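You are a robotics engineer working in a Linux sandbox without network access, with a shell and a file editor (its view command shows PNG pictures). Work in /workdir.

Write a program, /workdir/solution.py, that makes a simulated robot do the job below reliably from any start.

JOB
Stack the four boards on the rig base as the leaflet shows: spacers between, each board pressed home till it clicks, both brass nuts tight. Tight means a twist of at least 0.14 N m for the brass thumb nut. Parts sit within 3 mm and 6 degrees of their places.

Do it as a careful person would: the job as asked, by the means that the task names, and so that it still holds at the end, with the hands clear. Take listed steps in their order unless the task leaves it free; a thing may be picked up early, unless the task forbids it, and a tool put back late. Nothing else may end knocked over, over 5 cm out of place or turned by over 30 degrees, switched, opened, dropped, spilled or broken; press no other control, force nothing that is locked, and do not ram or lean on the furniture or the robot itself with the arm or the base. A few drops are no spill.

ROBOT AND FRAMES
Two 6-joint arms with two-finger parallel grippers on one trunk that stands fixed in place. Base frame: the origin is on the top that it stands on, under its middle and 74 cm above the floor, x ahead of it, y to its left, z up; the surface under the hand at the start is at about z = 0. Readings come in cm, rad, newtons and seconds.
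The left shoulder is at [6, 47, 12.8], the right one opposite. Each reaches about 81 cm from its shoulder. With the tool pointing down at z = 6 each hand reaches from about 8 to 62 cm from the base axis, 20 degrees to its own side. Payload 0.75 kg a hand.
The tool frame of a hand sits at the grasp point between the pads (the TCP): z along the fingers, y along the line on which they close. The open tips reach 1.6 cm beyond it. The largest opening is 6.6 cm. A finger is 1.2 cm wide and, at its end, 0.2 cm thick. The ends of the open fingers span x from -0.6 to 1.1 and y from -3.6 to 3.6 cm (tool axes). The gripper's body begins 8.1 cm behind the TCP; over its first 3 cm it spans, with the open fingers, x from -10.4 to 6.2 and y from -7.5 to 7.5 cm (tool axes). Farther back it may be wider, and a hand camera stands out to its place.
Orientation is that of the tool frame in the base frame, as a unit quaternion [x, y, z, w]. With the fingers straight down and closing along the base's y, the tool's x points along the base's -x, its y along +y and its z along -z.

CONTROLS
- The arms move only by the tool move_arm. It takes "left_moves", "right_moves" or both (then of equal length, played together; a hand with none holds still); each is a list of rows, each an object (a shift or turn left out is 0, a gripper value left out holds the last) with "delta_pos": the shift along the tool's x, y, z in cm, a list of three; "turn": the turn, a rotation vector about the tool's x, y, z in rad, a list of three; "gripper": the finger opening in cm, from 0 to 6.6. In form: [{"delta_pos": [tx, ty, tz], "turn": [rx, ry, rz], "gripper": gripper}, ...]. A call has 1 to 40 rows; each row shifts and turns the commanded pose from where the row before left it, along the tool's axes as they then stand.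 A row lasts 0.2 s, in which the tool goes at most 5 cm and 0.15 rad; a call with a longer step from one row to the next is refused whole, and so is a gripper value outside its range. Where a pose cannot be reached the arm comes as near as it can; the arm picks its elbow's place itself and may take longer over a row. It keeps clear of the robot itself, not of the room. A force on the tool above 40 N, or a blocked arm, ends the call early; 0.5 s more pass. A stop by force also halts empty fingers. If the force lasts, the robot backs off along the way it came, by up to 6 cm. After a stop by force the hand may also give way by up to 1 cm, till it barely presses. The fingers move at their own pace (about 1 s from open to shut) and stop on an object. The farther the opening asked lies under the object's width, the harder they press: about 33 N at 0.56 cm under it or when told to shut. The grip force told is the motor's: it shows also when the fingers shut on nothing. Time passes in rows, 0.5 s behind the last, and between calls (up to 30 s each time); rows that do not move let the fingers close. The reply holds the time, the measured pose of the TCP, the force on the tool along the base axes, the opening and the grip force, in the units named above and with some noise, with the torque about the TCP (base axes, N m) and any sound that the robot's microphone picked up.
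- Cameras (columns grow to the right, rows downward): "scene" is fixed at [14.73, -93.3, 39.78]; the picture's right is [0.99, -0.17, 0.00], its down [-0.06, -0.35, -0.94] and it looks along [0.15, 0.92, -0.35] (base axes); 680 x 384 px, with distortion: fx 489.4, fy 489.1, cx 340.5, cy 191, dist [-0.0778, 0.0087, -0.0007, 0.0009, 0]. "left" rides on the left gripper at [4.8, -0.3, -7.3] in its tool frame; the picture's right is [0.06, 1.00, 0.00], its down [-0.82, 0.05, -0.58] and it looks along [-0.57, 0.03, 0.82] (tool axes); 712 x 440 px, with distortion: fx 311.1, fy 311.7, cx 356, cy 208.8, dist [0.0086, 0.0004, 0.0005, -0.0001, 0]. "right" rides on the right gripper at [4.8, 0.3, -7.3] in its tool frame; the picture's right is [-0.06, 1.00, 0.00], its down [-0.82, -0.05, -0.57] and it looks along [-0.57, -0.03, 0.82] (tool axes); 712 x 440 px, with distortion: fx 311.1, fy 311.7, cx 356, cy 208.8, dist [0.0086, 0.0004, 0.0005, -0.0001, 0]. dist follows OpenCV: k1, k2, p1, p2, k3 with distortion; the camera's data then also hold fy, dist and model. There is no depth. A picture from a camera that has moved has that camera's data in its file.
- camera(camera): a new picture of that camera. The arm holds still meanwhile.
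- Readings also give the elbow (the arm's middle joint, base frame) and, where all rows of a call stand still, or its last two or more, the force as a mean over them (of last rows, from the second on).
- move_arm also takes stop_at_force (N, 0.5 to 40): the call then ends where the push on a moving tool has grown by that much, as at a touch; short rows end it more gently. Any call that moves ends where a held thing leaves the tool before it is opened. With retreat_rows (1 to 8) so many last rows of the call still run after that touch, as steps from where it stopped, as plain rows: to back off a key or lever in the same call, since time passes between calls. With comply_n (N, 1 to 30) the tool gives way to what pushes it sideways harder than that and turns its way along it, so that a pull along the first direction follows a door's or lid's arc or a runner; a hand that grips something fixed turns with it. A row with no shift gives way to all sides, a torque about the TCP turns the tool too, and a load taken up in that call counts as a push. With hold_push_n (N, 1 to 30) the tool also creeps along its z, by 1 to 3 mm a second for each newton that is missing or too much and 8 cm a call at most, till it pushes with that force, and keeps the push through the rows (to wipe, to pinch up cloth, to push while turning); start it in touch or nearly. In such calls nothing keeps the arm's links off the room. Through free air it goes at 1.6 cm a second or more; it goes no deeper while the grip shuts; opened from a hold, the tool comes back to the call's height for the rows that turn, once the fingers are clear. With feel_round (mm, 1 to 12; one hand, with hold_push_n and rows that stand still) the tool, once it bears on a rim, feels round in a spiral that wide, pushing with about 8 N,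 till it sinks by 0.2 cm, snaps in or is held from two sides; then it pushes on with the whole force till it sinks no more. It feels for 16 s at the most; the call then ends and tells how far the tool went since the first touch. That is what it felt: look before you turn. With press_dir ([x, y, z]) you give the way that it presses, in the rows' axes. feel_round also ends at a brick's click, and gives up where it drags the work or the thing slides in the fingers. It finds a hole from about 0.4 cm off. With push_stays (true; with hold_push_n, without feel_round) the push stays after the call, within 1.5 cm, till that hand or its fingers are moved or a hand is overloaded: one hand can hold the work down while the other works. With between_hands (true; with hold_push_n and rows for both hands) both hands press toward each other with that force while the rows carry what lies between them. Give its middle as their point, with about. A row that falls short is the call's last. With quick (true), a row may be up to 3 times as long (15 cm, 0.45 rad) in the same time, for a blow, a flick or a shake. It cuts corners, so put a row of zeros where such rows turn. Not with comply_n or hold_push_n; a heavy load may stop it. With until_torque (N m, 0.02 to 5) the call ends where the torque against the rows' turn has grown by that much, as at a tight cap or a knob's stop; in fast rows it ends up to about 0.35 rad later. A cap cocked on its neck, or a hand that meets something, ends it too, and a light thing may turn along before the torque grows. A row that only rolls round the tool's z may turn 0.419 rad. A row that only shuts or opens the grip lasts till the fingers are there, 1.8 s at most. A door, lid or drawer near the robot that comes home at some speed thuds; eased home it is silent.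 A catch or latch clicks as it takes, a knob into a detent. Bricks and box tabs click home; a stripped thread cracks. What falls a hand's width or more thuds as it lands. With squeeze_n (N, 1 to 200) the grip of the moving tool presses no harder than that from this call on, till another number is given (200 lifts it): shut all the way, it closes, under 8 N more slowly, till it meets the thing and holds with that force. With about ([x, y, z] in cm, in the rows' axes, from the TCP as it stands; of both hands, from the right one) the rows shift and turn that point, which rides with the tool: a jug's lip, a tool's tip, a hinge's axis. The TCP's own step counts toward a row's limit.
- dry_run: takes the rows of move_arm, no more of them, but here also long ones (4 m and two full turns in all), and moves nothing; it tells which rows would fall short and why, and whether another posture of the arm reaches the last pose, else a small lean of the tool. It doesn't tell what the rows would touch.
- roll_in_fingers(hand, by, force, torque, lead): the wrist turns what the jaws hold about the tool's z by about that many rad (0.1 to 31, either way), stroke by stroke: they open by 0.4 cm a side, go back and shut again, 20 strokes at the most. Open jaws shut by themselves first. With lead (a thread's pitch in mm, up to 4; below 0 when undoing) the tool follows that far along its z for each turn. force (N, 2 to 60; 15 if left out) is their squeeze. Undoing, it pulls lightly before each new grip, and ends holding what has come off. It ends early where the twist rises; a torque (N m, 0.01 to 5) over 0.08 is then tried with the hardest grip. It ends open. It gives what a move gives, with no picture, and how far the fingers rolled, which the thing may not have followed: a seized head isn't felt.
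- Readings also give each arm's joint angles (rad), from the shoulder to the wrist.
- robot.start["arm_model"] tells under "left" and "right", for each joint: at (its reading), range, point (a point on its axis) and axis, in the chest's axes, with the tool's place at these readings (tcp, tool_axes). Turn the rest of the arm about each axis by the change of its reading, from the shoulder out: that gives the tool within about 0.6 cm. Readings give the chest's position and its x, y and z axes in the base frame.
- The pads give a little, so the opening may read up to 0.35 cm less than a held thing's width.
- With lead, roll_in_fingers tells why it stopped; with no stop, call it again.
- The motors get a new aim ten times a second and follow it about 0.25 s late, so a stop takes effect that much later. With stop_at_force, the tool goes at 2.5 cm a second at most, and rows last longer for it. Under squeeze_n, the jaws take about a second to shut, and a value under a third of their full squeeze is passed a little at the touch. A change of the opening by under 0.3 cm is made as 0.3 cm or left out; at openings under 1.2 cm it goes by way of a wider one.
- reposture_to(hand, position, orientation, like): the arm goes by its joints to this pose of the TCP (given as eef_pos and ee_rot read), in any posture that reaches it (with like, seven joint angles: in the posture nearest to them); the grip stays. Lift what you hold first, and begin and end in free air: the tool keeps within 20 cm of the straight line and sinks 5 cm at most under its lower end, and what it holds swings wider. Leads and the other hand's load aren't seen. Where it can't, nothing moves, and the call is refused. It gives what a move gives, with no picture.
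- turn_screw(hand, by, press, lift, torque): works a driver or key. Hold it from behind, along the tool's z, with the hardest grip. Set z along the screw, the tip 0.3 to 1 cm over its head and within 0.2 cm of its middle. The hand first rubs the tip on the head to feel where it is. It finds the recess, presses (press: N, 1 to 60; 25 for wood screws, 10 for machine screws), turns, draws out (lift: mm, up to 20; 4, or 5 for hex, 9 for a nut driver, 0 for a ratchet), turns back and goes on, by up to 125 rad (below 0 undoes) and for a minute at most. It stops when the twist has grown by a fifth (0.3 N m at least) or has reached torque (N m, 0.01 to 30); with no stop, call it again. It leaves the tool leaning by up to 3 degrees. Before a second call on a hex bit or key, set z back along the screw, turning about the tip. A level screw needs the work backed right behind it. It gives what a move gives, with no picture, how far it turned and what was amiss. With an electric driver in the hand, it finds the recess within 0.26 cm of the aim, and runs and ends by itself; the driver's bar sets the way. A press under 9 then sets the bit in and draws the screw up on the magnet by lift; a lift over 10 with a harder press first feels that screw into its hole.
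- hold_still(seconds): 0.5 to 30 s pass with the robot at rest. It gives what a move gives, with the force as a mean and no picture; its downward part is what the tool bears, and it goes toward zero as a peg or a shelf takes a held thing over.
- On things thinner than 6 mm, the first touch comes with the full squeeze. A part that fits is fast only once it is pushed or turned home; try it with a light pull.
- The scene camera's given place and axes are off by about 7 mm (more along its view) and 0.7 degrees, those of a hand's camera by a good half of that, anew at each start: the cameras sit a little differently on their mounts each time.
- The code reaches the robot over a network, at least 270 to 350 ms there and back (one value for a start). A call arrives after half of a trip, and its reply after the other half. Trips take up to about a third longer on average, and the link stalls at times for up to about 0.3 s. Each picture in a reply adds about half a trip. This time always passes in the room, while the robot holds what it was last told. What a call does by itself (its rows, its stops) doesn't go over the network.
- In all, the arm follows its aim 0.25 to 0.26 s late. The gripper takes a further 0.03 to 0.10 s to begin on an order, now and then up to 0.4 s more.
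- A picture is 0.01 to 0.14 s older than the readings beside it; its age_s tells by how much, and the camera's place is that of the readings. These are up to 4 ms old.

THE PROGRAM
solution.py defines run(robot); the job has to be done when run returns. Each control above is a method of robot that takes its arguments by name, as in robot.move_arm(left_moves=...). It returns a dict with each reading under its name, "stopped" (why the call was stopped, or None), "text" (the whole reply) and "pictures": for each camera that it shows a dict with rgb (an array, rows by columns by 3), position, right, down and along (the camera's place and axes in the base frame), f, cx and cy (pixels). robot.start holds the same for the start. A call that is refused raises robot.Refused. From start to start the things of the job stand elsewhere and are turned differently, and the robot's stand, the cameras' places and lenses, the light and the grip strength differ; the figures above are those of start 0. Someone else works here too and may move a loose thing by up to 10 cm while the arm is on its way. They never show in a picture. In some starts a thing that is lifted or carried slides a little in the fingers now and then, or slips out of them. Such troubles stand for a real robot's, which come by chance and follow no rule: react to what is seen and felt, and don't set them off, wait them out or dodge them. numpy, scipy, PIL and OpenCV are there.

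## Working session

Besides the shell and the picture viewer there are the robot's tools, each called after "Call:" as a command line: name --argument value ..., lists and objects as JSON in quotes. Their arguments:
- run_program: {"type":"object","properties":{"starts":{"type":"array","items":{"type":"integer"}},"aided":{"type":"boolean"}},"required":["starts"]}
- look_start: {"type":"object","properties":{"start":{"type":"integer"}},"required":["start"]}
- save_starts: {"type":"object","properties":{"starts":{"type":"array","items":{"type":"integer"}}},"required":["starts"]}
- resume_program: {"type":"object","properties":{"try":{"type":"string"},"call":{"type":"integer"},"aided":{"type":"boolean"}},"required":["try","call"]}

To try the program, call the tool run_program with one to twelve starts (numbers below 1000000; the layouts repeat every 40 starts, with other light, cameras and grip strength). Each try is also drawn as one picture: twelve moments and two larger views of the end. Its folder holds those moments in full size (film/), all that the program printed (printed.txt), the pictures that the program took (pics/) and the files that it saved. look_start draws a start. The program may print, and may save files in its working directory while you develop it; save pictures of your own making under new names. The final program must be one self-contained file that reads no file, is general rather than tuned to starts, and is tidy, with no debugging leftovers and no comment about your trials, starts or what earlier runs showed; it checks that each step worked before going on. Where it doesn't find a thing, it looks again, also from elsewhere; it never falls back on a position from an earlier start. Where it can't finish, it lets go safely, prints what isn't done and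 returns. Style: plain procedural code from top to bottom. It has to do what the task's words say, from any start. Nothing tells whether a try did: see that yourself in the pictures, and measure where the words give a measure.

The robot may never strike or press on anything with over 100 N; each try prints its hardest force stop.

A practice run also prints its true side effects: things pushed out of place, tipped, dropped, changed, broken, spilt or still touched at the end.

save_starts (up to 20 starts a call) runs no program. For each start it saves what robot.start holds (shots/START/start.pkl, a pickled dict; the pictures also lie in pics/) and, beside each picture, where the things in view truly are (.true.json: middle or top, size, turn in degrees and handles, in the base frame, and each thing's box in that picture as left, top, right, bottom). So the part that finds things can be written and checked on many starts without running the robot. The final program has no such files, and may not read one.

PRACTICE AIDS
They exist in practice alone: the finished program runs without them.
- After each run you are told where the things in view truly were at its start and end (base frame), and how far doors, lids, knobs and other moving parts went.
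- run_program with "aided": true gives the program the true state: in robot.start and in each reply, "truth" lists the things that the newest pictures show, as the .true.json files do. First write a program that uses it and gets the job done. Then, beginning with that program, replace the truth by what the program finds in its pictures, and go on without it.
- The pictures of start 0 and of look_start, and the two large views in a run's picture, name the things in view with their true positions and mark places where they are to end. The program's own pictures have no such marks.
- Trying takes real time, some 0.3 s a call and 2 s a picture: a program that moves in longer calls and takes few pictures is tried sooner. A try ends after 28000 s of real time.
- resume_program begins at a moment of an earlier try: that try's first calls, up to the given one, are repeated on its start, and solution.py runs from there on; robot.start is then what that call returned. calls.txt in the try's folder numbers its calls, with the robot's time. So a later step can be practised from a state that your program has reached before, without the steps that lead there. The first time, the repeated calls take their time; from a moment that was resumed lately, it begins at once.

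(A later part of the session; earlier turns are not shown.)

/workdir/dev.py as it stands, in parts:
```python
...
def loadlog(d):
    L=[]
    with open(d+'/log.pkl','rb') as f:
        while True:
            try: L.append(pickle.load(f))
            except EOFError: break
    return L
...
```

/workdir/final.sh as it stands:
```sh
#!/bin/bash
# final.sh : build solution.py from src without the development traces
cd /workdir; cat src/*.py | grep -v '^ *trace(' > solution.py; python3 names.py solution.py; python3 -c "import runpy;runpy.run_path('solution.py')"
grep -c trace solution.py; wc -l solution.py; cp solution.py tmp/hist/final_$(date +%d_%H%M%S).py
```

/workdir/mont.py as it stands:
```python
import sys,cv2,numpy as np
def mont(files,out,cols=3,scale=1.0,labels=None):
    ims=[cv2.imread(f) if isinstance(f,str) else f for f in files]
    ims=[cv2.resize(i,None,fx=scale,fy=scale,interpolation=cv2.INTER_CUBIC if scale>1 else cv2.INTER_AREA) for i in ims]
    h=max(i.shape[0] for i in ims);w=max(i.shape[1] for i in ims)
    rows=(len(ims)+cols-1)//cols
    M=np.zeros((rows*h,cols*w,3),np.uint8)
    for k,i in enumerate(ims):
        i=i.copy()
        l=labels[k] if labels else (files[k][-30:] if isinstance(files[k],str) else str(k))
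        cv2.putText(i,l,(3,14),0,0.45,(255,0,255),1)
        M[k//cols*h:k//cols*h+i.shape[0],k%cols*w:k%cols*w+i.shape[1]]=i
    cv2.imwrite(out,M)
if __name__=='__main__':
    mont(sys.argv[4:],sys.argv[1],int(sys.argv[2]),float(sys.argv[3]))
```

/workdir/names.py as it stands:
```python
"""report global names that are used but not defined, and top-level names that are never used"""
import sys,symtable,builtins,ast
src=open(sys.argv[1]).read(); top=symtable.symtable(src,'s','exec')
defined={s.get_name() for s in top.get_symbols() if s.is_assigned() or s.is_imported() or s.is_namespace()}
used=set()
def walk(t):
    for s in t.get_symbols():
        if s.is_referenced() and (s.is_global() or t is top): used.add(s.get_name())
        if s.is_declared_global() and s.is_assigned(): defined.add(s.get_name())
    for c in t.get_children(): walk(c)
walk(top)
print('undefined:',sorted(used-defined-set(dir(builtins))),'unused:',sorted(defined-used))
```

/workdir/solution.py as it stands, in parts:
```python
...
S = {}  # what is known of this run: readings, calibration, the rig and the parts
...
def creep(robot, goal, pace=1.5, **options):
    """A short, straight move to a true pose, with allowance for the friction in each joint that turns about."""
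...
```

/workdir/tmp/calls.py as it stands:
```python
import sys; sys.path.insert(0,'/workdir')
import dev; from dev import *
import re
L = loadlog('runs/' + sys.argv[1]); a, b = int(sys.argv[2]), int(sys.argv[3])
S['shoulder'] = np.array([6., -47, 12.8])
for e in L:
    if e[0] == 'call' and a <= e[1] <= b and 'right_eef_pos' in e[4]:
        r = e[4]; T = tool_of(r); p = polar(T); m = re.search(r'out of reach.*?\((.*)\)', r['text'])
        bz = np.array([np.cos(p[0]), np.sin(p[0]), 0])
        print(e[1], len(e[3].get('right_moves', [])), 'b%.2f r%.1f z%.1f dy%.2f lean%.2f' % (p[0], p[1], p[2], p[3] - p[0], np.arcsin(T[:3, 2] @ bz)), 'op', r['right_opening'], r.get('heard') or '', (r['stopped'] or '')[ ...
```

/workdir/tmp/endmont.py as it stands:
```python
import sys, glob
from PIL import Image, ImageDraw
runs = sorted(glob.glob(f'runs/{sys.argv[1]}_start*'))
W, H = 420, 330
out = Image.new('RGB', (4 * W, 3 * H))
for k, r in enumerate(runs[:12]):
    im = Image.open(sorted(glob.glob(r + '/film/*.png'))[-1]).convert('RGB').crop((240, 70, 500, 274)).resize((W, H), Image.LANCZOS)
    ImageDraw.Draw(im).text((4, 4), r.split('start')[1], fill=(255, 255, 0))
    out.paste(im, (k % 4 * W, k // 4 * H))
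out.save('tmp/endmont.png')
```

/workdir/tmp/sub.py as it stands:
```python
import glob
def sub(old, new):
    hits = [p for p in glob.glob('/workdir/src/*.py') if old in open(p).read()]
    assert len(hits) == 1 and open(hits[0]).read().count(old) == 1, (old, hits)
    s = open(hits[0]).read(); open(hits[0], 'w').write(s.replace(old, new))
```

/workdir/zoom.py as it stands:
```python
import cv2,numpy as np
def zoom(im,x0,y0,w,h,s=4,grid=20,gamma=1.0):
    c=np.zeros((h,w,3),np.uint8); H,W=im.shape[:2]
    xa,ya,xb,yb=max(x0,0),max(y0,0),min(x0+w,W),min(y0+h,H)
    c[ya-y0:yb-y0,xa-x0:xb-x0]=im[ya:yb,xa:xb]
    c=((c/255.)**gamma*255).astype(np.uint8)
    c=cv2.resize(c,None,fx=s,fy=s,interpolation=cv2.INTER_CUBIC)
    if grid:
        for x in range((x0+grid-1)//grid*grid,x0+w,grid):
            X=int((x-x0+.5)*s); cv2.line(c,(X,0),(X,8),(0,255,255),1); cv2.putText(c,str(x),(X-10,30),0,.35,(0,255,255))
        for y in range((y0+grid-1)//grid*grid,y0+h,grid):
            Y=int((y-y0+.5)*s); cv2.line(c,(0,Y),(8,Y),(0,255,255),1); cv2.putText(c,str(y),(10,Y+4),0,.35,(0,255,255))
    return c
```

```bash
cd /workdir && cat > tmp/t_touch.py <<'EOF'
import sys; sys.path.insert(0,'/workdir')
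from dev import *
tot = 0
for d in sorted(glob.glob('runs/0[3-7]*/log.pkl')):
    try: L = [e for e in loadlog(os.path.dirname(d)) if e[0] == 'call' and 'right_eef_pos' in e[4]]
    except Exception as x: continue
    for i, e in enumerate(L):
        if e[3].get('stop_at_force') == 25:
            tot += 1
            if e[4]['stopped']:
                print(d[5:18], e[1], 'z', L[i-1][4]['right_eef_pos'][2], [(f[4]['right_eef_pos'][2], f[4]['right_opening'], (f[4]['stopped'] or '')[32:75]) for f in L[i:i+4]])
print(tot)
EOF
OMP_NUM_THREADS=1 timeout 200 python3 tmp/t_touch.py | cut -c1-330; python3 tmp/calls.py 070_start4664 323 330; python3 tmp/calls.py 070_start4664 462 492
```

```text
031_start684/ 85 z 4.34 [(3.94, 6.6, 'he force on the tool changed by as much as '), (3.9, 6.6, ''), (3.8, 0.0, ''), (2.68, 6.56, '')]
050_start1083 571 z 3.0 [(3.04, 4.28, 'he force on the tool passed its limit at 43'), (2.89, 4.19, ''), (2.97, 0.0, ''), (1.24, 4.29, '')]
054_start1414 721 z 4.96 [(5.0, 4.3, 'he force on the tool passed its limit at 42'), (4.84, 4.3, 'he force on the tool passed its limit at 51'), (4.85, 0.0, ''), (4.85, 4.34, '')]
054_start1414 788 z 4.99 [(5.04, 4.3, 'he force on the tool passed its limit at 43'), (4.87, 4.3, 'he force on the tool passed its limit at 60'), (4.9, 0.0, ''), (4.9, 4.32, '')]
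054_start1414 807 z 4.93 [(4.96, 4.3, 'he force on the tool passed its limit at 40'), (4.8, 4.3, 'he force on the tool passed its limit at 51'), (4.81, 0.0, ''), (4.82, 4.32, '')]
070_start4664 326 z 3.36 [(2.63, 3.08, 'he force on the tool changed by as much as '), (2.64, 3.05, 'he force on the tool passed its limit at 50'), (2.89, 0.0, ''), (2.94, 3.0, '')]
586
323 13 b0.80 r26.8 z4.3 dy-0.55 lean0.24 op 3.05   
324 2 b0.80 r26.8 z3.7 dy-0.54 lean0.25 op 3.05   
325 2 b0.80 r26.9 z3.4 dy-0.54 lean0.25 op 3.05   
326 3 b0.80 r26.9 z2.6 dy-0.55 lean0.25 op 3.08  stopped in row 3 (right hand): the force 
327 2 b0.80 r26.9 z2.6 dy-0.55 lean0.26 op 3.05  stopped in row 2 (right hand): the force 
328 1 b0.80 r27.2 z2.9 dy-0.55 lean0.27 op 0.0   
329 1 b0.80 r27.3 z2.9 dy-0.55 lean0.28 op 3.0   
330 3 b0.80 r27.2 z5.9 dy-0.55 lean0.28 op 3.0   
462 35 b0.94 r27.6 z3.6 dy2.54 lean0.47 op 3.0   
463 2 b0.93 r27.8 z3.1 dy2.54 lean0.47 op 3.0   
464 2 b0.93 r27.9 z2.8 dy2.54 lean0.48 op 3.0   
465 3 b0.93 r28.3 z1.9 dy2.55 lean0.49 op 3.0   
466 2 b0.93 r28.3 z1.8 dy2.55 lean0.50 op 2.97   
467 1 b0.92 r27.9 z1.5 dy2.53 lean0.48 op 1.04   
468 3 b0.92 r27.5 z3.1 dy2.52 lean0.45 op 1.04   
469 2 b0.93 r27.9 z3.9 dy2.53 lean0.48 op 1.04   
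470 40 b0.95 r28.7 z14.0 dy-0.61 lean0.27 op 1.04   
471 21 b0.95 r28.3 z4.5 dy-1.74 lean-0.13 op 1.04   
472 3 b0.93 r28.6 z2.8 dy-1.75 lean-0.13 op 1.04   
473 2 b0.94 r28.5 z2.0 dy-1.75 lean-0.13 op 1.04   
474 1 b0.94 r28.5 z2.0 dy-1.75 lean-0.13 op 3.02   
475 3 b0.95 r28.7 z4.9 dy-1.76 lean-0.13 op 3.02   
476 26 b0.84 r24.7 z24.3 dy0.01 lean0.01 op 6.61   
478 11 b0.93 r26.0 z6.6 dy-0.19 lean0.56 op 2.46   
480 3 b0.92 r28.9 z4.0 dy-0.22 lean0.58 op 2.46   
481 2 b0.92 r28.7 z3.6 dy-0.22 lean0.58 op 2.46   
482 2 b0.92 r28.9 z3.6 dy-0.21 lean0.58 op 2.46   
483 2 b0.93 r28.9 z3.9 dy-0.21 lean0.59 op 2.46   
484 2 b0.92 r28.5 z3.3 dy-0.23 lean0.56 op 2.46   
485 3 b0.93 r29.0 z4.0 dy-0.22 lean0.59 op 2.46   
486 3 b0.92 r28.7 z3.2 dy-0.21 lean0.57 op 2.46   
487 3 b0.92 r28.9 z3.9 dy-0.21 lean0.59 op 2.46   
488 3 b0.92 r28.6 z3.4 dy-0.22 lean0.57 op 2.46   
489 3 b0.93 r28.9 z2.0 dy-0.22 lean0.59 op 2.46   
490 2 b0.92 r28.8 z2.3 dy-0.21 lean0.59 op 2.46   
491 1 b0.91 r28.7 z2.4 dy-0.22 lean0.59 op 1.04   
492 3 b0.91 r28.8 z4.8 dy-0.21 lean0.59 op 1.04   
```

```bash
cd /workdir && cat > tmp/edit_d.py <<'EOF'
import sys; sys.path.insert(0, '/workdir/tmp')
from sub import sub
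sub('''    if S["reply"]["stopped"]:
        return False
    creep(robot, grasp, 0.8, stop_at_force=25)
''', '''    if S["reply"]["stopped"] or creep(robot, grasp, 0.8, stop_at_force=25)["stopped"]:
        return False
''')
EOF
python3 tmp/edit_d.py && ./final.sh && cp solution.py tmp/final_071.py && awk 'length > 120' solution.py; grep -n "trace\|truth\|LOG\|open(" solution.py; diff tmp/final_068.py solution.py; ls -d runs/*start5[0-9][0-9][0-9] 2>/dev/null
```

```text
undefined: [] unused: ['run']
1
1486 solution.py
76:    sine, cosine = np.linalg.norm(skew), (np.trace(matrix) - 1) / 2
451a452,466
> def flight(start, goal):
>     """The poses of a way from start to goal over a height at which the hand and its load clear the rods."""
>     return [within_reach(raised(T, SAFE - T[2, 3])) for T in (start, goal) if T[2, 3] < SAFE - 0.5] + [goal]
> 
> 
> def is_passable(robot, goals):
>     """Whether a dry run through these true poses falls short nowhere."""
>     path = [S["read"]]
>     for q in map(joints_for, goals):
>         if q is None:
>             return False
>         path += sweep(path[-1], chain(q)[2], 4.0)[::-4][::-1]
>     return "fall short" not in robot.dry_run(right_moves=rows_along(path)[:40])["text"]
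> 
> 
453c468
<     """Go to a true pose by way of a height at which the hand and its load clear the rods."""
---
>     """Go to a true pose, over the rods."""
455,456c470
<         way = [within_reach(raised(T, SAFE - T[2, 3])) for T in (tool(), goal) if T[2, 3] < SAFE - 0.5]
<         if travel(robot, way + [goal], opening=opening):
---
>         if travel(robot, flight(tool(), goal), opening=opening):
952c966
<         crowding = 8 * max(0, 0.7 - finger_room(part, yaw)) + (0.2 if distance > 17 else 6) * abs(wrap(yaw - bearing))
---
>         cost = 8 * max(0, 0.7 - finger_room(part, yaw)) + (0.2 if distance > 17 else 6) * abs(wrap(yaw - bearing))
955c969
<             options.append((crowding + 4 * max(0, 1.2 - room) + 6 * abs(lean), yaw, lean))
---
>             options.append((cost + 4 * max(0, 1.2 - room) + 6 * abs(lean), yaw, lean))
997a1012,1016
> def crowding(part, grasp):
>     """By how many half centimetres the open fingertips would overlap the part's neighbours."""
>     return round(2 * max(0, -finger_room(part, polar(grasp)[3])))
> 
> 
1001c1020,1021
<     for grasp, release in ways_to_stand(kind, place, lean):
---
>     part = dict(kind=kind, place=place)
>     for grasp, release in sorted(ways_to_stand(kind, place, lean), key=lambda way: crowding(part, way[0])):
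1003c1023,1025
<             break
---
>             there = flight(tool(), raised(grasp, 2.5)) + [grasp]
>             if is_passable(robot, there + flight(grasp, raised(release, 2.5)) + [release]):
>                 break
1009c1031
<         S["load"], S["taken"] = "fallen", (dict(kind=kind, place=place), grasp)
---
>         S["load"], S["taken"] = "fallen", (part, grasp)
1068c1090
<     if S["reply"]["stopped"]:
---
>     if S["reply"]["stopped"] or creep(robot, grasp, 0.8, stop_at_force=25)["stopped"]:
1070d1091
<     creep(robot, grasp, 0.8, stop_at_force=25)
```

Call:
run_program --starts '[5018,5050,5064,5072,5113,5154,5195,5236,5277,5318,5359,5400]' --aided false

```text
start 5018: the program ran to its end; ended at 1023 s after 537 calls; force stops 0; side effects: none; picture: runs/071_start5018/film.png
truly, at the start (base frame, cm): nylon spacer middle [20.7, -22.0, 0.8], turned -64.0 degrees; nylon spacer middle [19.9, -34.2, 0.8], turned -122.0 degrees; nylon spacer middle [14.9, -20.8, 0.8], turned 165.0 degrees; nylon spacer middle [20.6, -38.1, 0.8], turned -58.0 degrees; nylon spacer middle [17.0, -8.0, 0.8], turned -21.0 degrees; nylon spacer middle [16.0, -39.5, 0.8], turned -78.0 degrees; nylon spacer middle [16.2, -12.7, 0.8], turned -111.0 degrees; nylon spacer middle [34.7, -53.4, 0.8], turned -51.0 degrees; green rig board middle [37.8, -42.1, 1.1], turned -77.0 degrees; red rig board middle [28.2, -7.8, 1.1], turned -76.0 degrees; blue rig board middle [28.3, -41.4, 1.1], turned -99.0 degrees; white rig board middle [38.8, -10.8, 1.1], turned -92.0 degrees; brass thumb nut middle [16.8, -27.7, 0.9], turned -100.0 degrees; brass thumb nut middle [20.9, -29.4, 0.9], turned -90.0 degrees; thumb nut middle [23.0, 31.2, 11.4], turned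 -90.0 degrees; card stand middle [22.0, 39.0, 2.2], turned -90.0 degrees
truly, at the end (base frame, cm): nylon spacer middle [29.7, -31.1, 6.0], turned 91.0 degrees; nylon spacer middle [29.7, -31.2, 7.7], turned -93.0 degrees; green rig board middle [30.3, -27.0, 3.5], turned -91.0 degrees; red rig board middle [30.3, -27.0, 5.2], turned -91.0 degrees; blue rig board middle [30.3, -27.0, 6.9], turned -91.0 degrees; white rig board middle [30.3, -27.0, 8.6], turned -91.0 degrees; brass thumb nut middle [29.7, -31.2, 9.5], turned -129.0 degrees; brass thumb nut middle [29.8, -22.8, 9.5], turned -105.0 degrees; thumb nut middle [23.0, 31.2, 11.4], turned -90.0 degrees; rig base middle [30.3, -27.0, 4.8], turned -91.0 degrees; card stand middle [22.0, 39.0, 2.2], turned -90.0 degrees; cage lid middle [23.0, 24.0, 11.5], turned -90.0 degrees; leaflet middle [59.0, 24.0, 13.3], turned -90.0 degrees; leaflet middle [57.0, -32.4, 13.3], turned -84.0 degrees; black cartridge middle [22.0, -72.6, 0.9], turned -84.0 degrees
The nut on the right rod is tightened with a twist of 0.29 N m.
The nut on the left rod is tightened with a twist of 0.39 N m.
The four boards are stacked and clicked home, and both nuts are tight.

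start 5050: the program ran to its end; ended at 1006 s after 512 calls; force stops 0; side effects: none; picture: runs/071_start5050/film.png
truly, at the start (base frame, cm): nylon spacer middle [21.6, -19.0, 0.8], turned -91.0 degrees; nylon spacer middle [26.1, -26.7, 0.8], turned -92.0 degrees; nylon spacer middle [22.2, -9.7, 0.8], turned -75.0 degrees; nylon spacer middle [27.6, -32.7, 0.8], turned -108.0 degrees; nylon spacer middle [13.7, -14.3, 0.8], turned -80.0 degrees; nylon spacer middle [30.2, -45.1, 0.8], turned -111.0 degrees; nylon spacer middle [15.7, -3.6, 0.8], turned -55.0 degrees; nylon spacer middle [24.3, -39.0, 0.8], turned -99.0 degrees; green rig board middle [44.6, -37.5, 1.1], turned -93.0 degrees; red rig board middle [32.1, -5.6, 1.1], turned -94.0 degrees; blue rig board middle [36.2, -37.5, 1.1], turned -78.0 degrees; white rig board middle [42.6, -4.9, 1.1], turned -104.0 degrees; brass thumb nut middle [21.7, -26.5, 0.9], turned -112.0 degrees; brass thumb nut middle [25.2, -21.7, 0.9], turned -76.0 degrees; thumb nut middle [28.0, 36.2, 11.4], turned -90.0 degrees; card stand middle [27.0, 44.0, 2.2], turned -90.0 degrees
truly, at the end (base frame, cm): nylon spacer middle [34.7, -26.2, 4.3], turned -138.0 degrees; nylon spacer middle [34.7, -26.2, 7.7], turned -157.0 degrees; nylon spacer middle [34.7, -26.2, 2.6], turned -138.0 degrees; nylon spacer middle [34.7, -26.2, 6.0], turned -126.0 degrees; green rig board middle [35.4, -22.0, 3.5], turned -91.0 degrees; red rig board middle [35.4, -22.0, 5.2], turned -91.0 degrees; blue rig board middle [35.4, -22.0, 6.9], turned -91.0 degrees; white rig board middle [35.4, -22.0, 8.6], turned -91.0 degrees; brass thumb nut middle [34.9, -17.8, 9.5], turned -166.0 degrees; brass thumb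 nut middle [34.7, -26.2, 9.5], turned -92.0 degrees; thumb nut middle [28.0, 36.2, 11.4], turned -90.0 degrees; card stand middle [27.0, 44.0, 2.2], turned -90.0 degrees; cage lid middle [28.0, 29.0, 11.5], turned -90.0 degrees; card cage middle [28.0, 29.0, 5.8], turned -90.0 degrees; thumb nut middle [28.0, 21.8, 11.4], turned -90.0 degrees; rig base middle [35.4, -22.0, 4.8], turned -91.0 degrees
The nut on the right rod is tightened with a twist of 0.38 N m.
The nut on the left rod is tightened with a twist of 0.23 N m.
The four boards are stacked and clicked home, and both nuts are tight.

start 5064: the program ran to its end; ended at 981 s after 504 calls; force stops 0; side effects: none; picture: runs/071_start5064/film.png
truly, at the start (base frame, cm): nylon spacer middle [24.0, -11.8, 0.8], turned -80.0 degrees; nylon spacer middle [22.1, -19.6, 0.8], turned -125.0 degrees; nylon spacer middle [16.7, -10.5, 0.8], turned -118.0 degrees; nylon spacer middle [12.8, -25.2, 0.8], turned -116.0 degrees; nylon spacer middle [12.3, -9.9, 0.8], turned -175.0 degrees; nylon spacer middle [28.1, -46.1, 0.8], turned -116.0 degrees; nylon spacer middle [15.6, -3.2, 0.8], turned -102.0 degrees; nylon spacer middle [11.3, -31.1, 0.8], turned -113.0 degrees; green rig board middle [37.4, -38.8, 1.1], turned -80.0 degrees; red rig board middle [27.9, -4.6, 1.1], turned -89.0 degrees; blue rig board middle [27.9, -36.5, 1.1], turned -93.0 degrees; white rig board middle [36.5, -4.0, 1.1], turned -100.0 degrees; brass thumb nut middle [16.4, -24.1, 0.9], turned -81.0 degrees; brass thumb nut middle [22.5, -26.6, 0.9], turned -103.0 degrees; thumb nut middle [23.0, 36.2, 11.4], turned -90.0 degrees; processor card middle [23.0, 33.2, 6.6], turned -90.0 degrees
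truly, at the end (base frame, cm): nylon spacer middle [29.9, -26.1, 7.7], turned -169.0 degrees; nylon spacer middle [29.9, -26.1, 4.3], turned -134.0 degrees; nylon spacer middle [29.9, -26.1, 6.0], turned -179.0 degrees; green rig board middle [30.5, -21.9, 3.5], turned -90.0 degrees; red rig board middle [30.5, -21.9, 5.2], turned -90.0 degrees; blue rig board middle [30.5, -21.9, 6.9], turned -90.0 degrees; white rig board middle [30.5, -21.9, 8.6], turned -90.0 degrees; brass thumb nut middle [29.9, -26.1, 9.5], turned -147.0 degrees; brass thumb nut middle [29.9, -17.7, 9.5], turned -156.0 degrees; thumb nut middle [23.0, 36.2, 11.4], turned -90.0 degrees; processor card middle [23.0, 33.2, 6.6], turned -90.0 degrees; cage lid middle [23.0, 29.0, 11.5], turned -90.0 degrees; card stand middle [22.0, 44.0, 2.2], turned -90.0 degrees; new card middle [23.0, 30.4, 6.6], turned -90.0 degrees; rig base middle [30.5, -21.9, 4.8], turned -90.0 degrees; leaflet middle [59.0, 29.0, 13.3], turned -90.0 degrees
The nut on the right rod is tightened with a twist of 0.30 N m.
The nut on the left rod is tightened with a twist of 0.31 N m.
The four boards are stacked and clicked home, and both nuts are tight.

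start 5072: the program ran to its end; ended at 957 s after 504 calls; force stops 0; side effects: none; picture: runs/071_start5072/film.png
truly, at the start (base frame, cm): green rig board middle [41.2, -36.1, 1.1], turned -122.0 degrees; red rig board middle [27.6, 2.0, 1.1], turned -86.0 degrees; blue rig board middle [30.3, -38.1, 1.1], turned -91.0 degrees; white rig board middle [40.9, 1.3, 1.1], turned -69.0 degrees; brass thumb nut middle [15.7, -16.8, 0.9], turned 162.0 degrees; brass thumb nut middle [17.1, -10.8, 0.9], turned -83.0 degrees; thumb nut middle [23.0, 41.2, 11.4], turned -90.0 degrees; processor card middle [23.0, 38.2, 6.6], turned -90.0 degrees; cage lid middle [23.0, 34.0, 11.5], turned -90.0 degrees; new card middle [23.0, 35.4, 6.6], turned -90.0 degrees; program card middle [23.0, 32.6, 6.6], turned -90.0 degrees; leaflet middle [59.0, 34.0, 13.3], turned -90.0 degrees; card stand middle [22.0, 49.0, 2.2], turned -90.0 degrees; card cage middle [23.0, 34.0, 5.8], turned -90.0 degrees; thumb nut middle [23.0, 26.8, 11.4], turned -90.0 degrees; rig base middle [30.5, -17.0, 4.8], turned -90.0 degrees
truly, at the end (base frame, cm): nylon spacer middle [29.9, -21.1, 2.6], turned 150.0 degrees; nylon spacer middle [29.9, -21.1, 6.0], turned 55.0 degrees; nylon spacer middle [29.9, -21.2, 4.3], turned -134.0 degrees; nylon spacer middle [29.9, -21.2, 7.7], turned 160.0 degrees; green rig board middle [30.5, -16.9, 3.5], turned -90.0 degrees; red rig board middle [30.5, -16.9, 5.2], turned -90.0 degrees; blue rig board middle [30.5, -16.9, 6.9], turned -90.0 degrees; white rig board middle [30.5, -16.9, 8.6], turned -90.0 degrees; brass thumb nut middle [29.9, -21.1, 9.5], turned 89.0 degrees; brass thumb nut middle [29.9, -12.7, 9.5],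 turned -166.0 degrees; thumb nut middle [23.0, 41.2, 11.4], turned -90.0 degrees; processor card middle [23.0, 38.2, 6.6], turned -90.0 degrees; cage lid middle [23.0, 34.0, 11.5], turned -90.0 degrees; new card middle [23.0, 35.4, 6.6], turned -90.0 degrees; program card middle [23.0, 32.6, 6.6], turned -90.0 degrees; leaflet middle [59.0, 34.0, 13.3], turned -90.0 degrees
The nut on the right rod is tightened with a twist of 0.26 N m.
The nut on the left rod is tightened with a twist of 0.40 N m.
The four boards are stacked and clicked home, and both nuts are tight.

start 5113: the program ran to its end; ended at 993 s after 525 calls; force stops 0; side effects: none; picture: runs/071_start5113/film.png
truly, at the start (base frame, cm): nylon spacer middle [17.9, -23.0, 0.8], turned -70.0 degrees; nylon spacer middle [21.9, -32.2, 0.8], turned -93.0 degrees; nylon spacer middle [24.9, -12.9, 0.8], turned -76.0 degrees; nylon spacer middle [26.3, -27.4, 0.8], turned -119.0 degrees; nylon spacer middle [25.9, -5.1, 0.8], turned -154.0 degrees; nylon spacer middle [32.5, -45.5, 0.8], turned -98.0 degrees; nylon spacer middle [18.8, -3.1, 0.8], turned -123.0 degrees; nylon spacer middle [15.4, -30.6, 0.8], turned -104.0 degrees; green rig board middle [42.9, -38.3, 1.1], turned -119.0 degrees; red rig board middle [33.3, -6.0, 1.1], turned -93.0 degrees; blue rig board middle [33.5, -37.9, 1.1], turned -92.0 degrees; white rig board middle [41.4, -0.5, 1.1], turned -92.0 degrees; brass thumb nut middle [26.0, -21.3, 0.9], turned 58.0 degrees; brass thumb nut middle [22.1, -26.5, 0.9], turned -75.0 degrees; thumb nut middle [28.0, 36.2, 11.4], turned -90.0 degrees; card stand middle [27.0, 44.0, 2.2], turned -90.0 degrees
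truly, at the end (base frame, cm): nylon spacer middle [35.0, -26.1, 6.0], turned -138.0 degrees; nylon spacer middle [34.9, -26.1, 4.3], turned -136.0 degrees; nylon spacer middle [34.9, -26.2, 2.6], turned -159.0 degrees; nylon spacer middle [34.9, -26.1, 7.7], turned 163.0 degrees; green rig board middle [35.5, -21.9, 3.5], turned -90.0 degrees; red rig board middle [35.5, -21.9, 5.2], turned -90.0 degrees; blue rig board middle [35.5, -21.9, 6.9], turned -90.0 degrees; white rig board middle [35.5, -21.9, 8.6], turned -90.0 degrees; brass thumb nut middle [34.9, -26.1, 9.5], turned 45.0 degrees; brass thumb nut middle [34.8, -17.7, 9.5], turned -136.0 degrees; thumb nut middle [28.0, 36.2, 11.4], turned -90.0 degrees; card stand middle [27.0, 44.0, 2.2], turned -90.0 degrees; cage lid middle [28.0, 29.0, 11.5], turned -90.0 degrees; card cage middle [28.0, 29.0, 5.8], turned -90.0 degrees; thumb nut middle [28.0, 21.8, 11.4], turned -90.0 degrees; rig base middle [35.5, -21.9, 4.8], turned -90.0 degrees
The nut on the right rod is tightened with a twist of 0.31 N m.
The nut on the left rod is tightened with a twist of 0.28 N m.
The four boards are stacked and clicked home, and both nuts are tight.

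start 5154: the program ran to its end; ended at 956 s after 507 calls; force stops 0; side effects: none; picture: runs/071_start5154/film.png
truly, at the start (base frame, cm): nylon spacer middle [23.4, -7.5, 0.8], turned -113.0 degrees; nylon spacer middle [17.0, -22.9, 0.8], turned -56.0 degrees; nylon spacer middle [17.1, -14.9, 0.8], turned -126.0 degrees; nylon spacer middle [23.8, -28.3, 0.8], turned -121.0 degrees; nylon spacer middle [17.8, -0.8, 0.8], turned -62.0 degrees; nylon spacer middle [12.8, -33.9, 0.8], turned -120.0 degrees; nylon spacer middle [13.2, -5.9, 0.8], turned 14.0 degrees; nylon spacer middle [19.3, -30.5, 0.8], turned -92.0 degrees; green rig board middle [36.3, -35.4, 1.1], turned -89.0 degrees; red rig board middle [29.4, -2.4, 1.1], turned -95.0 degrees; blue rig board middle [26.6, -37.1, 1.1], turned -86.0 degrees; white rig board middle [38.1, 0.5, 1.1], turned -84.0 degrees; brass thumb nut middle [21.6, -12.4, 0.9], turned -110.0 degrees; brass thumb nut middle [22.1, -19.0, 0.9], turned -59.0 degrees; rig base middle [30.5, -17.0, 4.8], turned -90.0 degrees; red tray middle [23.3, 16.4, 1.3], turned -90.0 degrees
truly, at the end (base frame, cm): nylon spacer middle [29.7, -21.0, 2.6], turned 156.0 degrees; nylon spacer middle [29.7, -21.0, 6.0], turned -125.0 degrees; nylon spacer middle [29.7, -21.0, 4.3], turned 152.0 degrees; nylon spacer middle [29.7, -21.0, 7.7], turned -136.0 degrees; green rig board middle [30.4, -16.8, 3.5], turned -91.0 degrees; red rig board middle [30.4, -16.8, 5.2], turned -91.0 degrees; blue rig board middle [30.4, -16.8, 6.9], turned -91.0 degrees; white rig board middle [30.4, -16.8, 8.6], turned -91.0 degrees; brass thumb nut middle [29.7, -21.0, 9.5], turned -123.0 degrees; brass thumb nut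 middle [29.8, -12.6, 9.5], turned -78.0 degrees; card cage middle [23.0, 34.0, 5.8], turned -90.0 degrees; rig base middle [30.4, -16.8, 4.8], turned -91.0 degrees; red tray middle [23.3, 16.4, 1.3], turned -90.0 degrees; leaflet middle [59.0, 34.0, 13.3], turned -90.0 degrees; black cartridge middle [22.0, -62.6, 0.9], turned -84.0 degrees; leaflet middle [54.9, -15.3, 13.3], turned -84.0 degrees
The nut on the right rod is tightened with a twist of 0.32 N m.
The nut on the left rod is tightened with a twist of 0.34 N m.
The four boards are stacked and clicked home, and both nuts are tight.

start 5195: the program ran to its end; ended at 959 s after 494 calls; force stops 0; side effects: none; picture: runs/071_start5195/film.png
truly, at the start (base frame, cm): nylon spacer middle [26.6, -22.5, 0.8], turned -83.0 degrees; nylon spacer middle [25.0, -26.0, 0.8], turned -108.0 degrees; nylon spacer middle [24.2, -9.8, 0.8], turned -119.0 degrees; nylon spacer middle [26.8, -30.7, 0.8], turned -115.0 degrees; nylon spacer middle [16.6, -9.2, 0.8], turned -60.0 degrees; nylon spacer middle [26.2, -38.9, 0.8], turned -157.0 degrees; nylon spacer middle [22.0, 0.4, 0.8], turned -92.0 degrees; nylon spacer middle [17.1, -36.4, 0.8], turned -85.0 degrees; green rig board middle [43.9, -39.4, 1.1], turned -142.0 degrees; red rig board middle [35.0, -7.1, 1.1], turned -114.0 degrees; blue rig board middle [32.5, -38.2, 1.1], turned -92.0 degrees; white rig board middle [45.3, -16.8, 1.1], turned -91.0 degrees; brass thumb nut middle [27.1, -18.7, 0.9], turned -96.0 degrees; brass thumb nut middle [19.8, -26.2, 0.9], turned 83.0 degrees; thumb nut middle [28.0, 36.2, 11.4], turned -90.0 degrees; cage lid middle [28.0, 29.0, 11.5], turned -90.0 degrees
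truly, at the end (base frame, cm): nylon spacer middle [34.9, -26.1, 6.0], turned -76.0 degrees; nylon spacer middle [34.9, -26.1, 4.3], turned -178.0 degrees; nylon spacer middle [35.0, -26.1, 2.6], turned -150.0 degrees; nylon spacer middle [34.9, -26.1, 7.7], turned -164.0 degrees; green rig board middle [35.5, -21.9, 3.5], turned -90.0 degrees; red rig board middle [35.5, -21.9, 5.2], turned -90.0 degrees; blue rig board middle [35.5, -21.9, 6.9], turned -90.0 degrees; white rig board middle [35.5, -21.9, 8.6], turned -90.0 degrees; brass thumb nut middle [34.9, -17.7, 9.5], turned -90.0 degrees; brass thumb nut middle [35.0, -26.1, 9.5], turned 13.0 degrees; thumb nut middle [28.0, 36.2, 11.4], turned -90.0 degrees; cage lid middle [28.0, 29.0, 11.5], turned -90.0 degrees; rig base middle [35.5, -21.9, 4.8], turned -90.0 degrees; card stand middle [27.0, 44.0, 2.2], turned -90.0 degrees; thumb nut middle [28.0, 21.8, 11.4], turned -90.0 degrees; card cage middle [28.0, 29.0, 5.8], turned -90.0 degrees
The nut on the right rod is tightened with a twist of 0.36 N m.
The nut on the left rod is tightened with a twist of 0.46 N m.
The four boards are stacked and clicked home, and both nuts are tight.

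start 5236: the program ran to its end; ended at 975 s after 502 calls; force stops 0; side effects: none; picture: runs/071_start5236/film.png
truly, at the start (base frame, cm): nylon spacer middle [22.2, -32.0, 0.8], turned -100.0 degrees; green rig board middle [37.0, -39.5, 1.1], turned -83.0 degrees; red rig board middle [27.9, -3.8, 1.1], turned -90.0 degrees; blue rig board middle [28.4, -36.1, 1.1], turned -97.0 degrees; white rig board middle [36.2, -4.8, 1.1], turned -87.0 degrees; brass thumb nut middle [14.9, -23.9, 0.9], turned 137.0 degrees; brass thumb nut middle [20.9, -18.6, 0.9], turned -33.0 degrees; thumb nut middle [23.0, 36.2, 11.4], turned -90.0 degrees; cage lid middle [23.0, 29.0, 11.5], turned -90.0 degrees; processor card middle [23.0, 33.2, 6.6], turned -90.0 degrees; new card middle [23.0, 30.4, 6.6], turned -90.0 degrees; rig base middle [30.5, -22.0, 4.8], turned -90.0 degrees; card stand middle [22.0, 44.0, 2.2], turned -90.0 degrees; leaflet middle [59.0, 29.0, 13.3], turned -90.0 degrees; program card middle [23.0, 27.6, 6.6], turned -90.0 degrees; leaflet middle [54.5, -32.1, 13.3], turned -84.0 degrees
truly, at the end (base frame, cm): nylon spacer middle [29.9, -26.2, 6.0], turned -137.0 degrees; nylon spacer middle [29.9, -26.2, 2.6], turned 146.0 degrees; nylon spacer middle [29.8, -26.2, 4.3], turned -159.0 degrees; nylon spacer middle [29.9, -26.2, 7.7], turned 145.0 degrees; green rig board middle [30.5, -22.0, 3.5], turned -90.0 degrees; red rig board middle [30.5, -22.0, 5.2], turned -90.0 degrees; blue rig board middle [30.5, -22.0, 6.9], turned -90.0 degrees; white rig board middle [30.5, -22.0, 8.6], turned -90.0 degrees; brass thumb nut middle [29.9, -26.2, 9.5], turned 53.0 degrees; brass thumb nut middle [29.8, -17.8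, 9.5], turned -45.0 degrees; thumb nut middle [23.0, 36.2, 11.4], turned -90.0 degrees; rig base middle [30.5, -22.0, 4.8], turned -90.0 degrees; cage lid middle [23.0, 29.0, 11.5], turned -90.0 degrees; processor card middle [23.0, 33.2, 6.6], turned -90.0 degrees; new card middle [23.0, 30.4, 6.6], turned -90.0 degrees; card stand middle [22.0, 44.0, 2.2], turned -90.0 degrees
The nut on the right rod is tightened with a twist of 0.24 N m.
The nut on the left rod is tightened with a twist of 0.27 N m.
The four boards are stacked and clicked home, and both nuts are tight.

start 5277: the program ran to its end; ended at 1015 s after 528 calls; force stops 0; side effects: none; picture: runs/071_start5277/film.png
truly, at the start (base frame, cm): nylon spacer middle [30.9, -8.3, 0.8], turned -74.0 degrees; nylon spacer middle [27.9, -26.2, 0.8], turned -98.0 degrees; nylon spacer middle [23.2, -12.7, 0.8], turned -101.0 degrees; nylon spacer middle [15.0, -23.4, 0.8], turned -123.0 degrees; nylon spacer middle [22.4, -6.7, 0.8], turned -69.0 degrees; nylon spacer middle [19.2, -40.9, 0.8], turned 42.0 degrees; nylon spacer middle [16.2, -9.6, 0.8], turned -118.0 degrees; nylon spacer middle [24.6, -43.8, 0.8], turned -102.0 degrees; green rig board middle [43.5, -38.7, 1.1], turned -58.0 degrees; red rig board middle [37.3, -2.4, 1.1], turned -78.0 degrees; blue rig board middle [33.4, -40.5, 1.1], turned -94.0 degrees; white rig board middle [47.4, -15.4, 1.1], turned -90.0 degrees; brass thumb nut middle [27.3, -19.8, 0.9], turned -88.0 degrees; brass thumb nut middle [21.8, -19.3, 0.9], turned -11.0 degrees; red tray middle [28.3, 11.4, 1.3], turned -90.0 degrees; thumb nut middle [28.0, 21.8, 11.4], turned -90.0 degrees
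truly, at the end (base frame, cm): nylon spacer middle [34.9, -26.1, 2.6], turned -133.0 degrees; nylon spacer middle [34.9, -26.1, 4.3], turned -107.0 degrees; nylon spacer middle [34.9, -26.1, 6.0], turned 170.0 degrees; nylon spacer middle [35.0, -26.2, 7.7], turned -136.0 degrees; green rig board middle [35.5, -21.9, 3.5], turned -90.0 degrees; red rig board middle [35.5, -21.9, 5.2], turned -90.0 degrees; blue rig board middle [35.5, -21.9, 6.9], turned -90.0 degrees; white rig board middle [35.5, -21.9, 8.6], turned -90.0 degrees; brass thumb nut middle [34.9, -26.1, 9.5], turned -104.0 degrees; brass thumb nut middle [34.9, -17.7, 9.5], turned -87.0 degrees; thumb nut middle [28.0, 36.2, 11.4], turned -90.0 degrees; cage lid middle [28.0, 29.0, 11.5], turned -90.0 degrees; card stand middle [27.0, 44.0, 2.2], turned -90.0 degrees; card cage middle [28.0, 29.0, 5.8], turned -90.0 degrees; rig base middle [35.5, -21.9, 4.8], turned -90.0 degrees; red tray middle [28.3, 11.4, 1.3], turned -90.0 degrees
The nut on the right rod is tightened with a twist of 0.35 N m.
The nut on the left rod is tightened with a twist of 0.37 N m.
The four boards are stacked and clicked home, and both nuts are tight.

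start 5318: the program ran to its end; ended at 919 s after 492 calls; force stops 0; side effects: none; picture: runs/071_start5318/film.png
truly, at the start (base frame, cm): nylon spacer middle [12.1, -23.9, 0.8], turned -39.0 degrees; nylon spacer middle [16.7, -27.6, 0.8], turned -102.0 degrees; nylon spacer middle [17.1, -14.9, 0.8], turned -82.0 degrees; nylon spacer middle [21.6, -31.9, 0.8], turned -99.0 degrees; nylon spacer middle [16.6, -2.8, 0.8], turned -102.0 degrees; nylon spacer middle [22.1, -28.4, 0.8], turned -67.0 degrees; nylon spacer middle [20.8, -8.0, 0.8], turned -59.0 degrees; nylon spacer middle [31.3, -47.2, 0.8], turned -79.0 degrees; green rig board middle [37.0, -40.3, 1.1], turned -87.0 degrees; red rig board middle [27.2, -4.3, 1.1], turned -92.0 degrees; blue rig board middle [27.1, -39.3, 1.1], turned -97.0 degrees; white rig board middle [37.7, -7.8, 1.1], turned -83.0 degrees; brass thumb nut middle [16.3, -19.4, 0.9], turned -77.0 degrees; brass thumb nut middle [21.6, -21.9, 0.9], turned -87.0 degrees; thumb nut middle [23.0, 36.2, 11.4], turned -90.0 degrees; cage lid middle [23.0, 29.0, 11.5], turned -90.0 degrees
truly, at the end (base frame, cm): nylon spacer middle [29.9, -26.1, 6.0], turned -168.0 degrees; nylon spacer middle [29.9, -26.1, 7.7], turned 180.0 degrees; green rig board middle [30.5, -21.9, 3.5], turned -90.0 degrees; red rig board middle [30.5, -21.9, 5.2], turned -90.0 degrees; blue rig board middle [30.5, -21.9, 6.9], turned -90.0 degrees; white rig board middle [30.5, -21.9, 8.6], turned -90.0 degrees; brass thumb nut middle [29.9, -17.7, 9.5], turned -161.0 degrees; brass thumb nut middle [29.8, -26.1, 9.5], turned -104.0 degrees; thumb nut middle [23.0, 36.2, 11.4], turned -90.0 degrees; rig base middle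 [30.5, -21.9, 4.8], turned -90.0 degrees; cage lid middle [23.0, 29.0, 11.5], turned -90.0 degrees; processor card middle [23.0, 33.2, 6.6], turned -90.0 degrees; new card middle [23.0, 30.4, 6.6], turned -90.0 degrees; card stand middle [22.0, 44.0, 2.2], turned -90.0 degrees; leaflet middle [59.0, 29.0, 13.3], turned -90.0 degrees; program card middle [23.0, 27.6, 6.6], turned -90.0 degrees
The nut on the right rod is tightened with a twist of 0.41 N m.
The nut on the left rod is tightened with a twist of 0.35 N m.
The four boards are stacked and clicked home, and both nuts are tight.

start 5359: the program ran to its end; ended at 924 s after 492 calls; force stops 0; side effects: none; picture: runs/071_start5359/film.png
truly, at the start (base frame, cm): nylon spacer middle [30.9, -12.7, 0.8], turned 30.0 degrees; nylon spacer middle [19.2, -20.0, 0.8], turned -124.0 degrees; nylon spacer middle [21.7, -13.3, 0.8], turned -60.0 degrees; nylon spacer middle [17.7, -28.6, 0.8], turned -126.0 degrees; nylon spacer middle [20.1, -5.0, 0.8], turned -107.0 degrees; nylon spacer middle [16.2, -35.2, 0.8], turned -58.0 degrees; nylon spacer middle [16.7, -14.6, 0.8], turned -51.0 degrees; nylon spacer middle [24.6, -36.5, 0.8], turned -109.0 degrees; green rig board middle [43.3, -37.7, 1.1], turned -95.0 degrees; red rig board middle [33.9, -3.9, 1.1], turned -90.0 degrees; blue rig board middle [34.1, -39.8, 1.1], turned -77.0 degrees; white rig board middle [42.4, -5.9, 1.1], turned -98.0 degrees; brass thumb nut middle [26.2, -19.5, 0.9], turned -73.0 degrees; brass thumb nut middle [21.5, -23.9, 0.9], turned -82.0 degrees; thumb nut middle [28.0, 36.2, 11.4], turned -90.0 degrees; card stand middle [27.0, 44.0, 2.2], turned -90.0 degrees
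truly, at the end (base frame, cm): nylon spacer middle [34.9, -26.1, 4.3], turned 179.0 degrees; nylon spacer middle [34.9, -26.1, 6.0], turned -109.0 degrees; nylon spacer middle [34.9, -26.2, 7.7], turned -123.0 degrees; nylon spacer middle [34.9, -26.1, 2.6], turned -137.0 degrees; green rig board middle [35.5, -21.9, 3.5], turned -90.0 degrees; red rig board middle [35.5, -21.9, 5.2], turned -90.0 degrees; blue rig board middle [35.5, -21.9, 6.9], turned -90.0 degrees; white rig board middle [35.5, -21.9, 8.6], turned -90.0 degrees; brass thumb nut middle [34.9, -17.7, 9.5], turned -71.0 degrees; brass thumb nut middle [34.9, -26.1, 9.5], turned -133.0 degrees; thumb nut middle [28.0, 36.2, 11.4], turned -90.0 degrees; card stand middle [27.0, 44.0, 2.2], turned -90.0 degrees; cage lid middle [28.0, 29.0, 11.5], turned -90.0 degrees; card cage middle [28.0, 29.0, 5.8], turned -90.0 degrees; thumb nut middle [28.0, 21.8, 11.4], turned -90.0 degrees; rig base middle [35.5, -21.9, 4.8], turned -90.0 degrees
The nut on the right rod is tightened with a twist of 0.32 N m.
The nut on the left rod is tightened with a twist of 0.32 N m.
The four boards are stacked and clicked home, and both nuts are tight.

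start 5400: the program ran to its end; ended at 923 s after 486 calls; force stops 0; side effects: none; picture: runs/071_start5400/film.png
truly, at the start (base frame, cm): nylon spacer middle [17.9, -22.2, 0.8], turned -118.0 degrees; nylon spacer middle [25.3, -23.9, 0.8], turned -116.0 degrees; nylon spacer middle [25.8, -13.7, 0.8], turned -59.0 degrees; nylon spacer middle [16.2, -27.7, 0.8], turned -119.0 degrees; nylon spacer middle [19.0, -18.4, 0.8], turned -109.0 degrees; nylon spacer middle [28.0, -29.1, 0.8], turned -72.0 degrees; nylon spacer middle [21.8, -1.8, 0.8], turned 18.0 degrees; nylon spacer middle [18.7, -34.9, 0.8], turned 158.0 degrees; green rig board middle [42.8, -36.7, 1.1], turned -76.0 degrees; red rig board middle [33.4, -4.6, 1.1], turned -94.0 degrees; blue rig board middle [34.2, -38.7, 1.1], turned -86.0 degrees; white rig board middle [41.9, -7.4, 1.1], turned -92.0 degrees; brass thumb nut middle [27.8, -19.2, 0.9], turned -92.0 degrees; brass thumb nut middle [19.9, -27.4, 0.9], turned -171.0 degrees; thumb nut middle [28.0, 36.2, 11.4], turned -90.0 degrees; cage lid middle [28.0, 29.0, 11.5], turned -90.0 degrees
truly, at the end (base frame, cm): nylon spacer middle [34.5, -25.9, 2.6], turned -169.0 degrees; nylon spacer middle [34.5, -25.9, 7.7], turned 159.0 degrees; nylon spacer middle [34.5, -25.9, 4.3], turned -52.0 degrees; nylon spacer middle [34.6, -25.9, 6.0], turned 111.0 degrees; green rig board middle [35.3, -21.7, 3.5], turned -92.0 degrees; red rig board middle [35.3, -21.7, 5.2], turned -92.0 degrees; blue rig board middle [35.3, -21.7, 6.9], turned -91.0 degrees; white rig board middle [35.3, -21.7, 8.6], turned -91.0 degrees; brass thumb nut middle [34.8, -17.5, 9.5], turned -90.0 degrees; brass thumb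 nut middle [34.5, -25.9, 9.5], turned 133.0 degrees; thumb nut middle [28.0, 36.2, 11.4], turned -90.0 degrees; cage lid middle [28.0, 29.0, 11.5], turned -90.0 degrees; rig base middle [35.3, -21.7, 4.8], turned -92.0 degrees; card stand middle [27.0, 44.0, 2.2], turned -90.0 degrees; thumb nut middle [28.0, 21.8, 11.4], turned -90.0 degrees; card cage middle [28.0, 29.0, 5.8], turned -90.0 degrees
The nut on the right rod is tightened with a twist of 0.35 N m.
The nut on the left rod is tightened with a twist of 0.32 N m.
The four boards are stacked and clicked home, and both nuts are tight.
```

```bash
cd /workdir && python3 tmp/endmont.py 071; cmp solution.py tmp/final_071.py && cmp solution.py runs/071_start5400/solution.py && echo same; grep -n "#" solution.py | grep -v "^[0-9]*:# -----" | cut -c1-170; cat runs/071_*/printed.txt | grep -v "tightened\|stacked"
```

```text
same
13:# The parts. Their own x points from the short header to the long one, y along the board, z up.
22:# The x and the fingers' opening at which their tips bear on flat places of each board, and on its two headers.
24:# Radius in all, of the top face and of the bore; height; where the widest part begins; its tilts at rest.
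29:WORK_AREA = (12.0, 30.0)  # how far behind and beside the rig parts are sought: the leaflet and more stand beyond
31:# The hand and the arm.
33:SLID_OUT = TIP - 0.25  # a board whose face lies farther down the fingers hangs by its headers alone
34:# In the tool's frame: the hull of a finger, and the TCP with the corners of the gripper's body.
38:SAFE = 14.0  # at this height the hand and its load clear the rods
40:FRICTION = np.array([5, 10, 8, 2, 3, 5]) / 1000  # how far each joint trails its command, in rad
41:# How large the calibration's numbers may be: joint offsets, the camera's shift and turn on its mount, joint sag.
44:# Places on the table at which the camera is aimed when it seeks things.
49:# Views of the rig for the calibration: the hand's height, yaw and lean.
53:# Turning a nut: the hand's height over its underside, the push on it in N, and the wrist's swing each way.
55:SNUG, TIGHT = 0.09, 0.17  # twists in N m beyond the wrist's friction
57:S = {}  # what is known of this run: readings, calibration, the rig and the parts
179:# An outline has one row for each edge point: place, direction along the edge, direction outward,
180:# the colour mix that falls outward (zeros: any change of colour), and how far lower the edge shows where
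181:# its side faces the camera.
276:    state = np.zeros(7)  # the nudge, and by how many pixels bright areas bleed outward
411:    if reply["stopped"]:  # the command is now the measured pose, below which the arm sags
472:        if S["reply"]["stopped"]:  # it has met something, and would meet it again
476:        else:  # from the middle of its reach the arm has a better way
859:    edge = np.linalg.norm(change, axis=2) / np.where(outline[:, 9] < 0, 1.0, 0.4)  # a bore's edge is the starker one
886:    crowded = np.sqrt(np.maximum((xx + yy) / 2 - np.hypot((xx - yy) / 2, xy), 0))  # a straight edge counts for nothing
994:    if tilt > 3:  # upside down, it can be taken from any side; this turn lays it on its edge, the next stands it up
1114:        if resting[2, 2] < 0 and score > 0.8:  # from straight above, a nut that is upside down looks like any other
1237:    if not rod:  # a board hides the rig below it
1246:        if np.hypot(*gap(S["rig"], before)[:2]) < 0.2:  # it has not moved, and a look from above is the finer one
1260:        if not reply["stopped"]:  # only a stop brings the command back from the search to where the hand is
1267:    short = flat(-0.06 * np.cos(bearing), -0.06 * np.sin(bearing), 0)  # the arm yields outward at a touch
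1281:    if rod:  # the load is beside its rod, or else it has dragged the rig along
1283:    if abs(gap(now, held)[4]) > 0.06 or depth_of(now) < 0.15:  # a board that only one rod has entered tilts
1396:        if not doubt and free == 4:  # the fingers have slid off the nut's flats
1421:        unstrained = nudge(S["read"], -jacobian(S["q"]) @ trail())  # so that the arm does not pull at the rig
```

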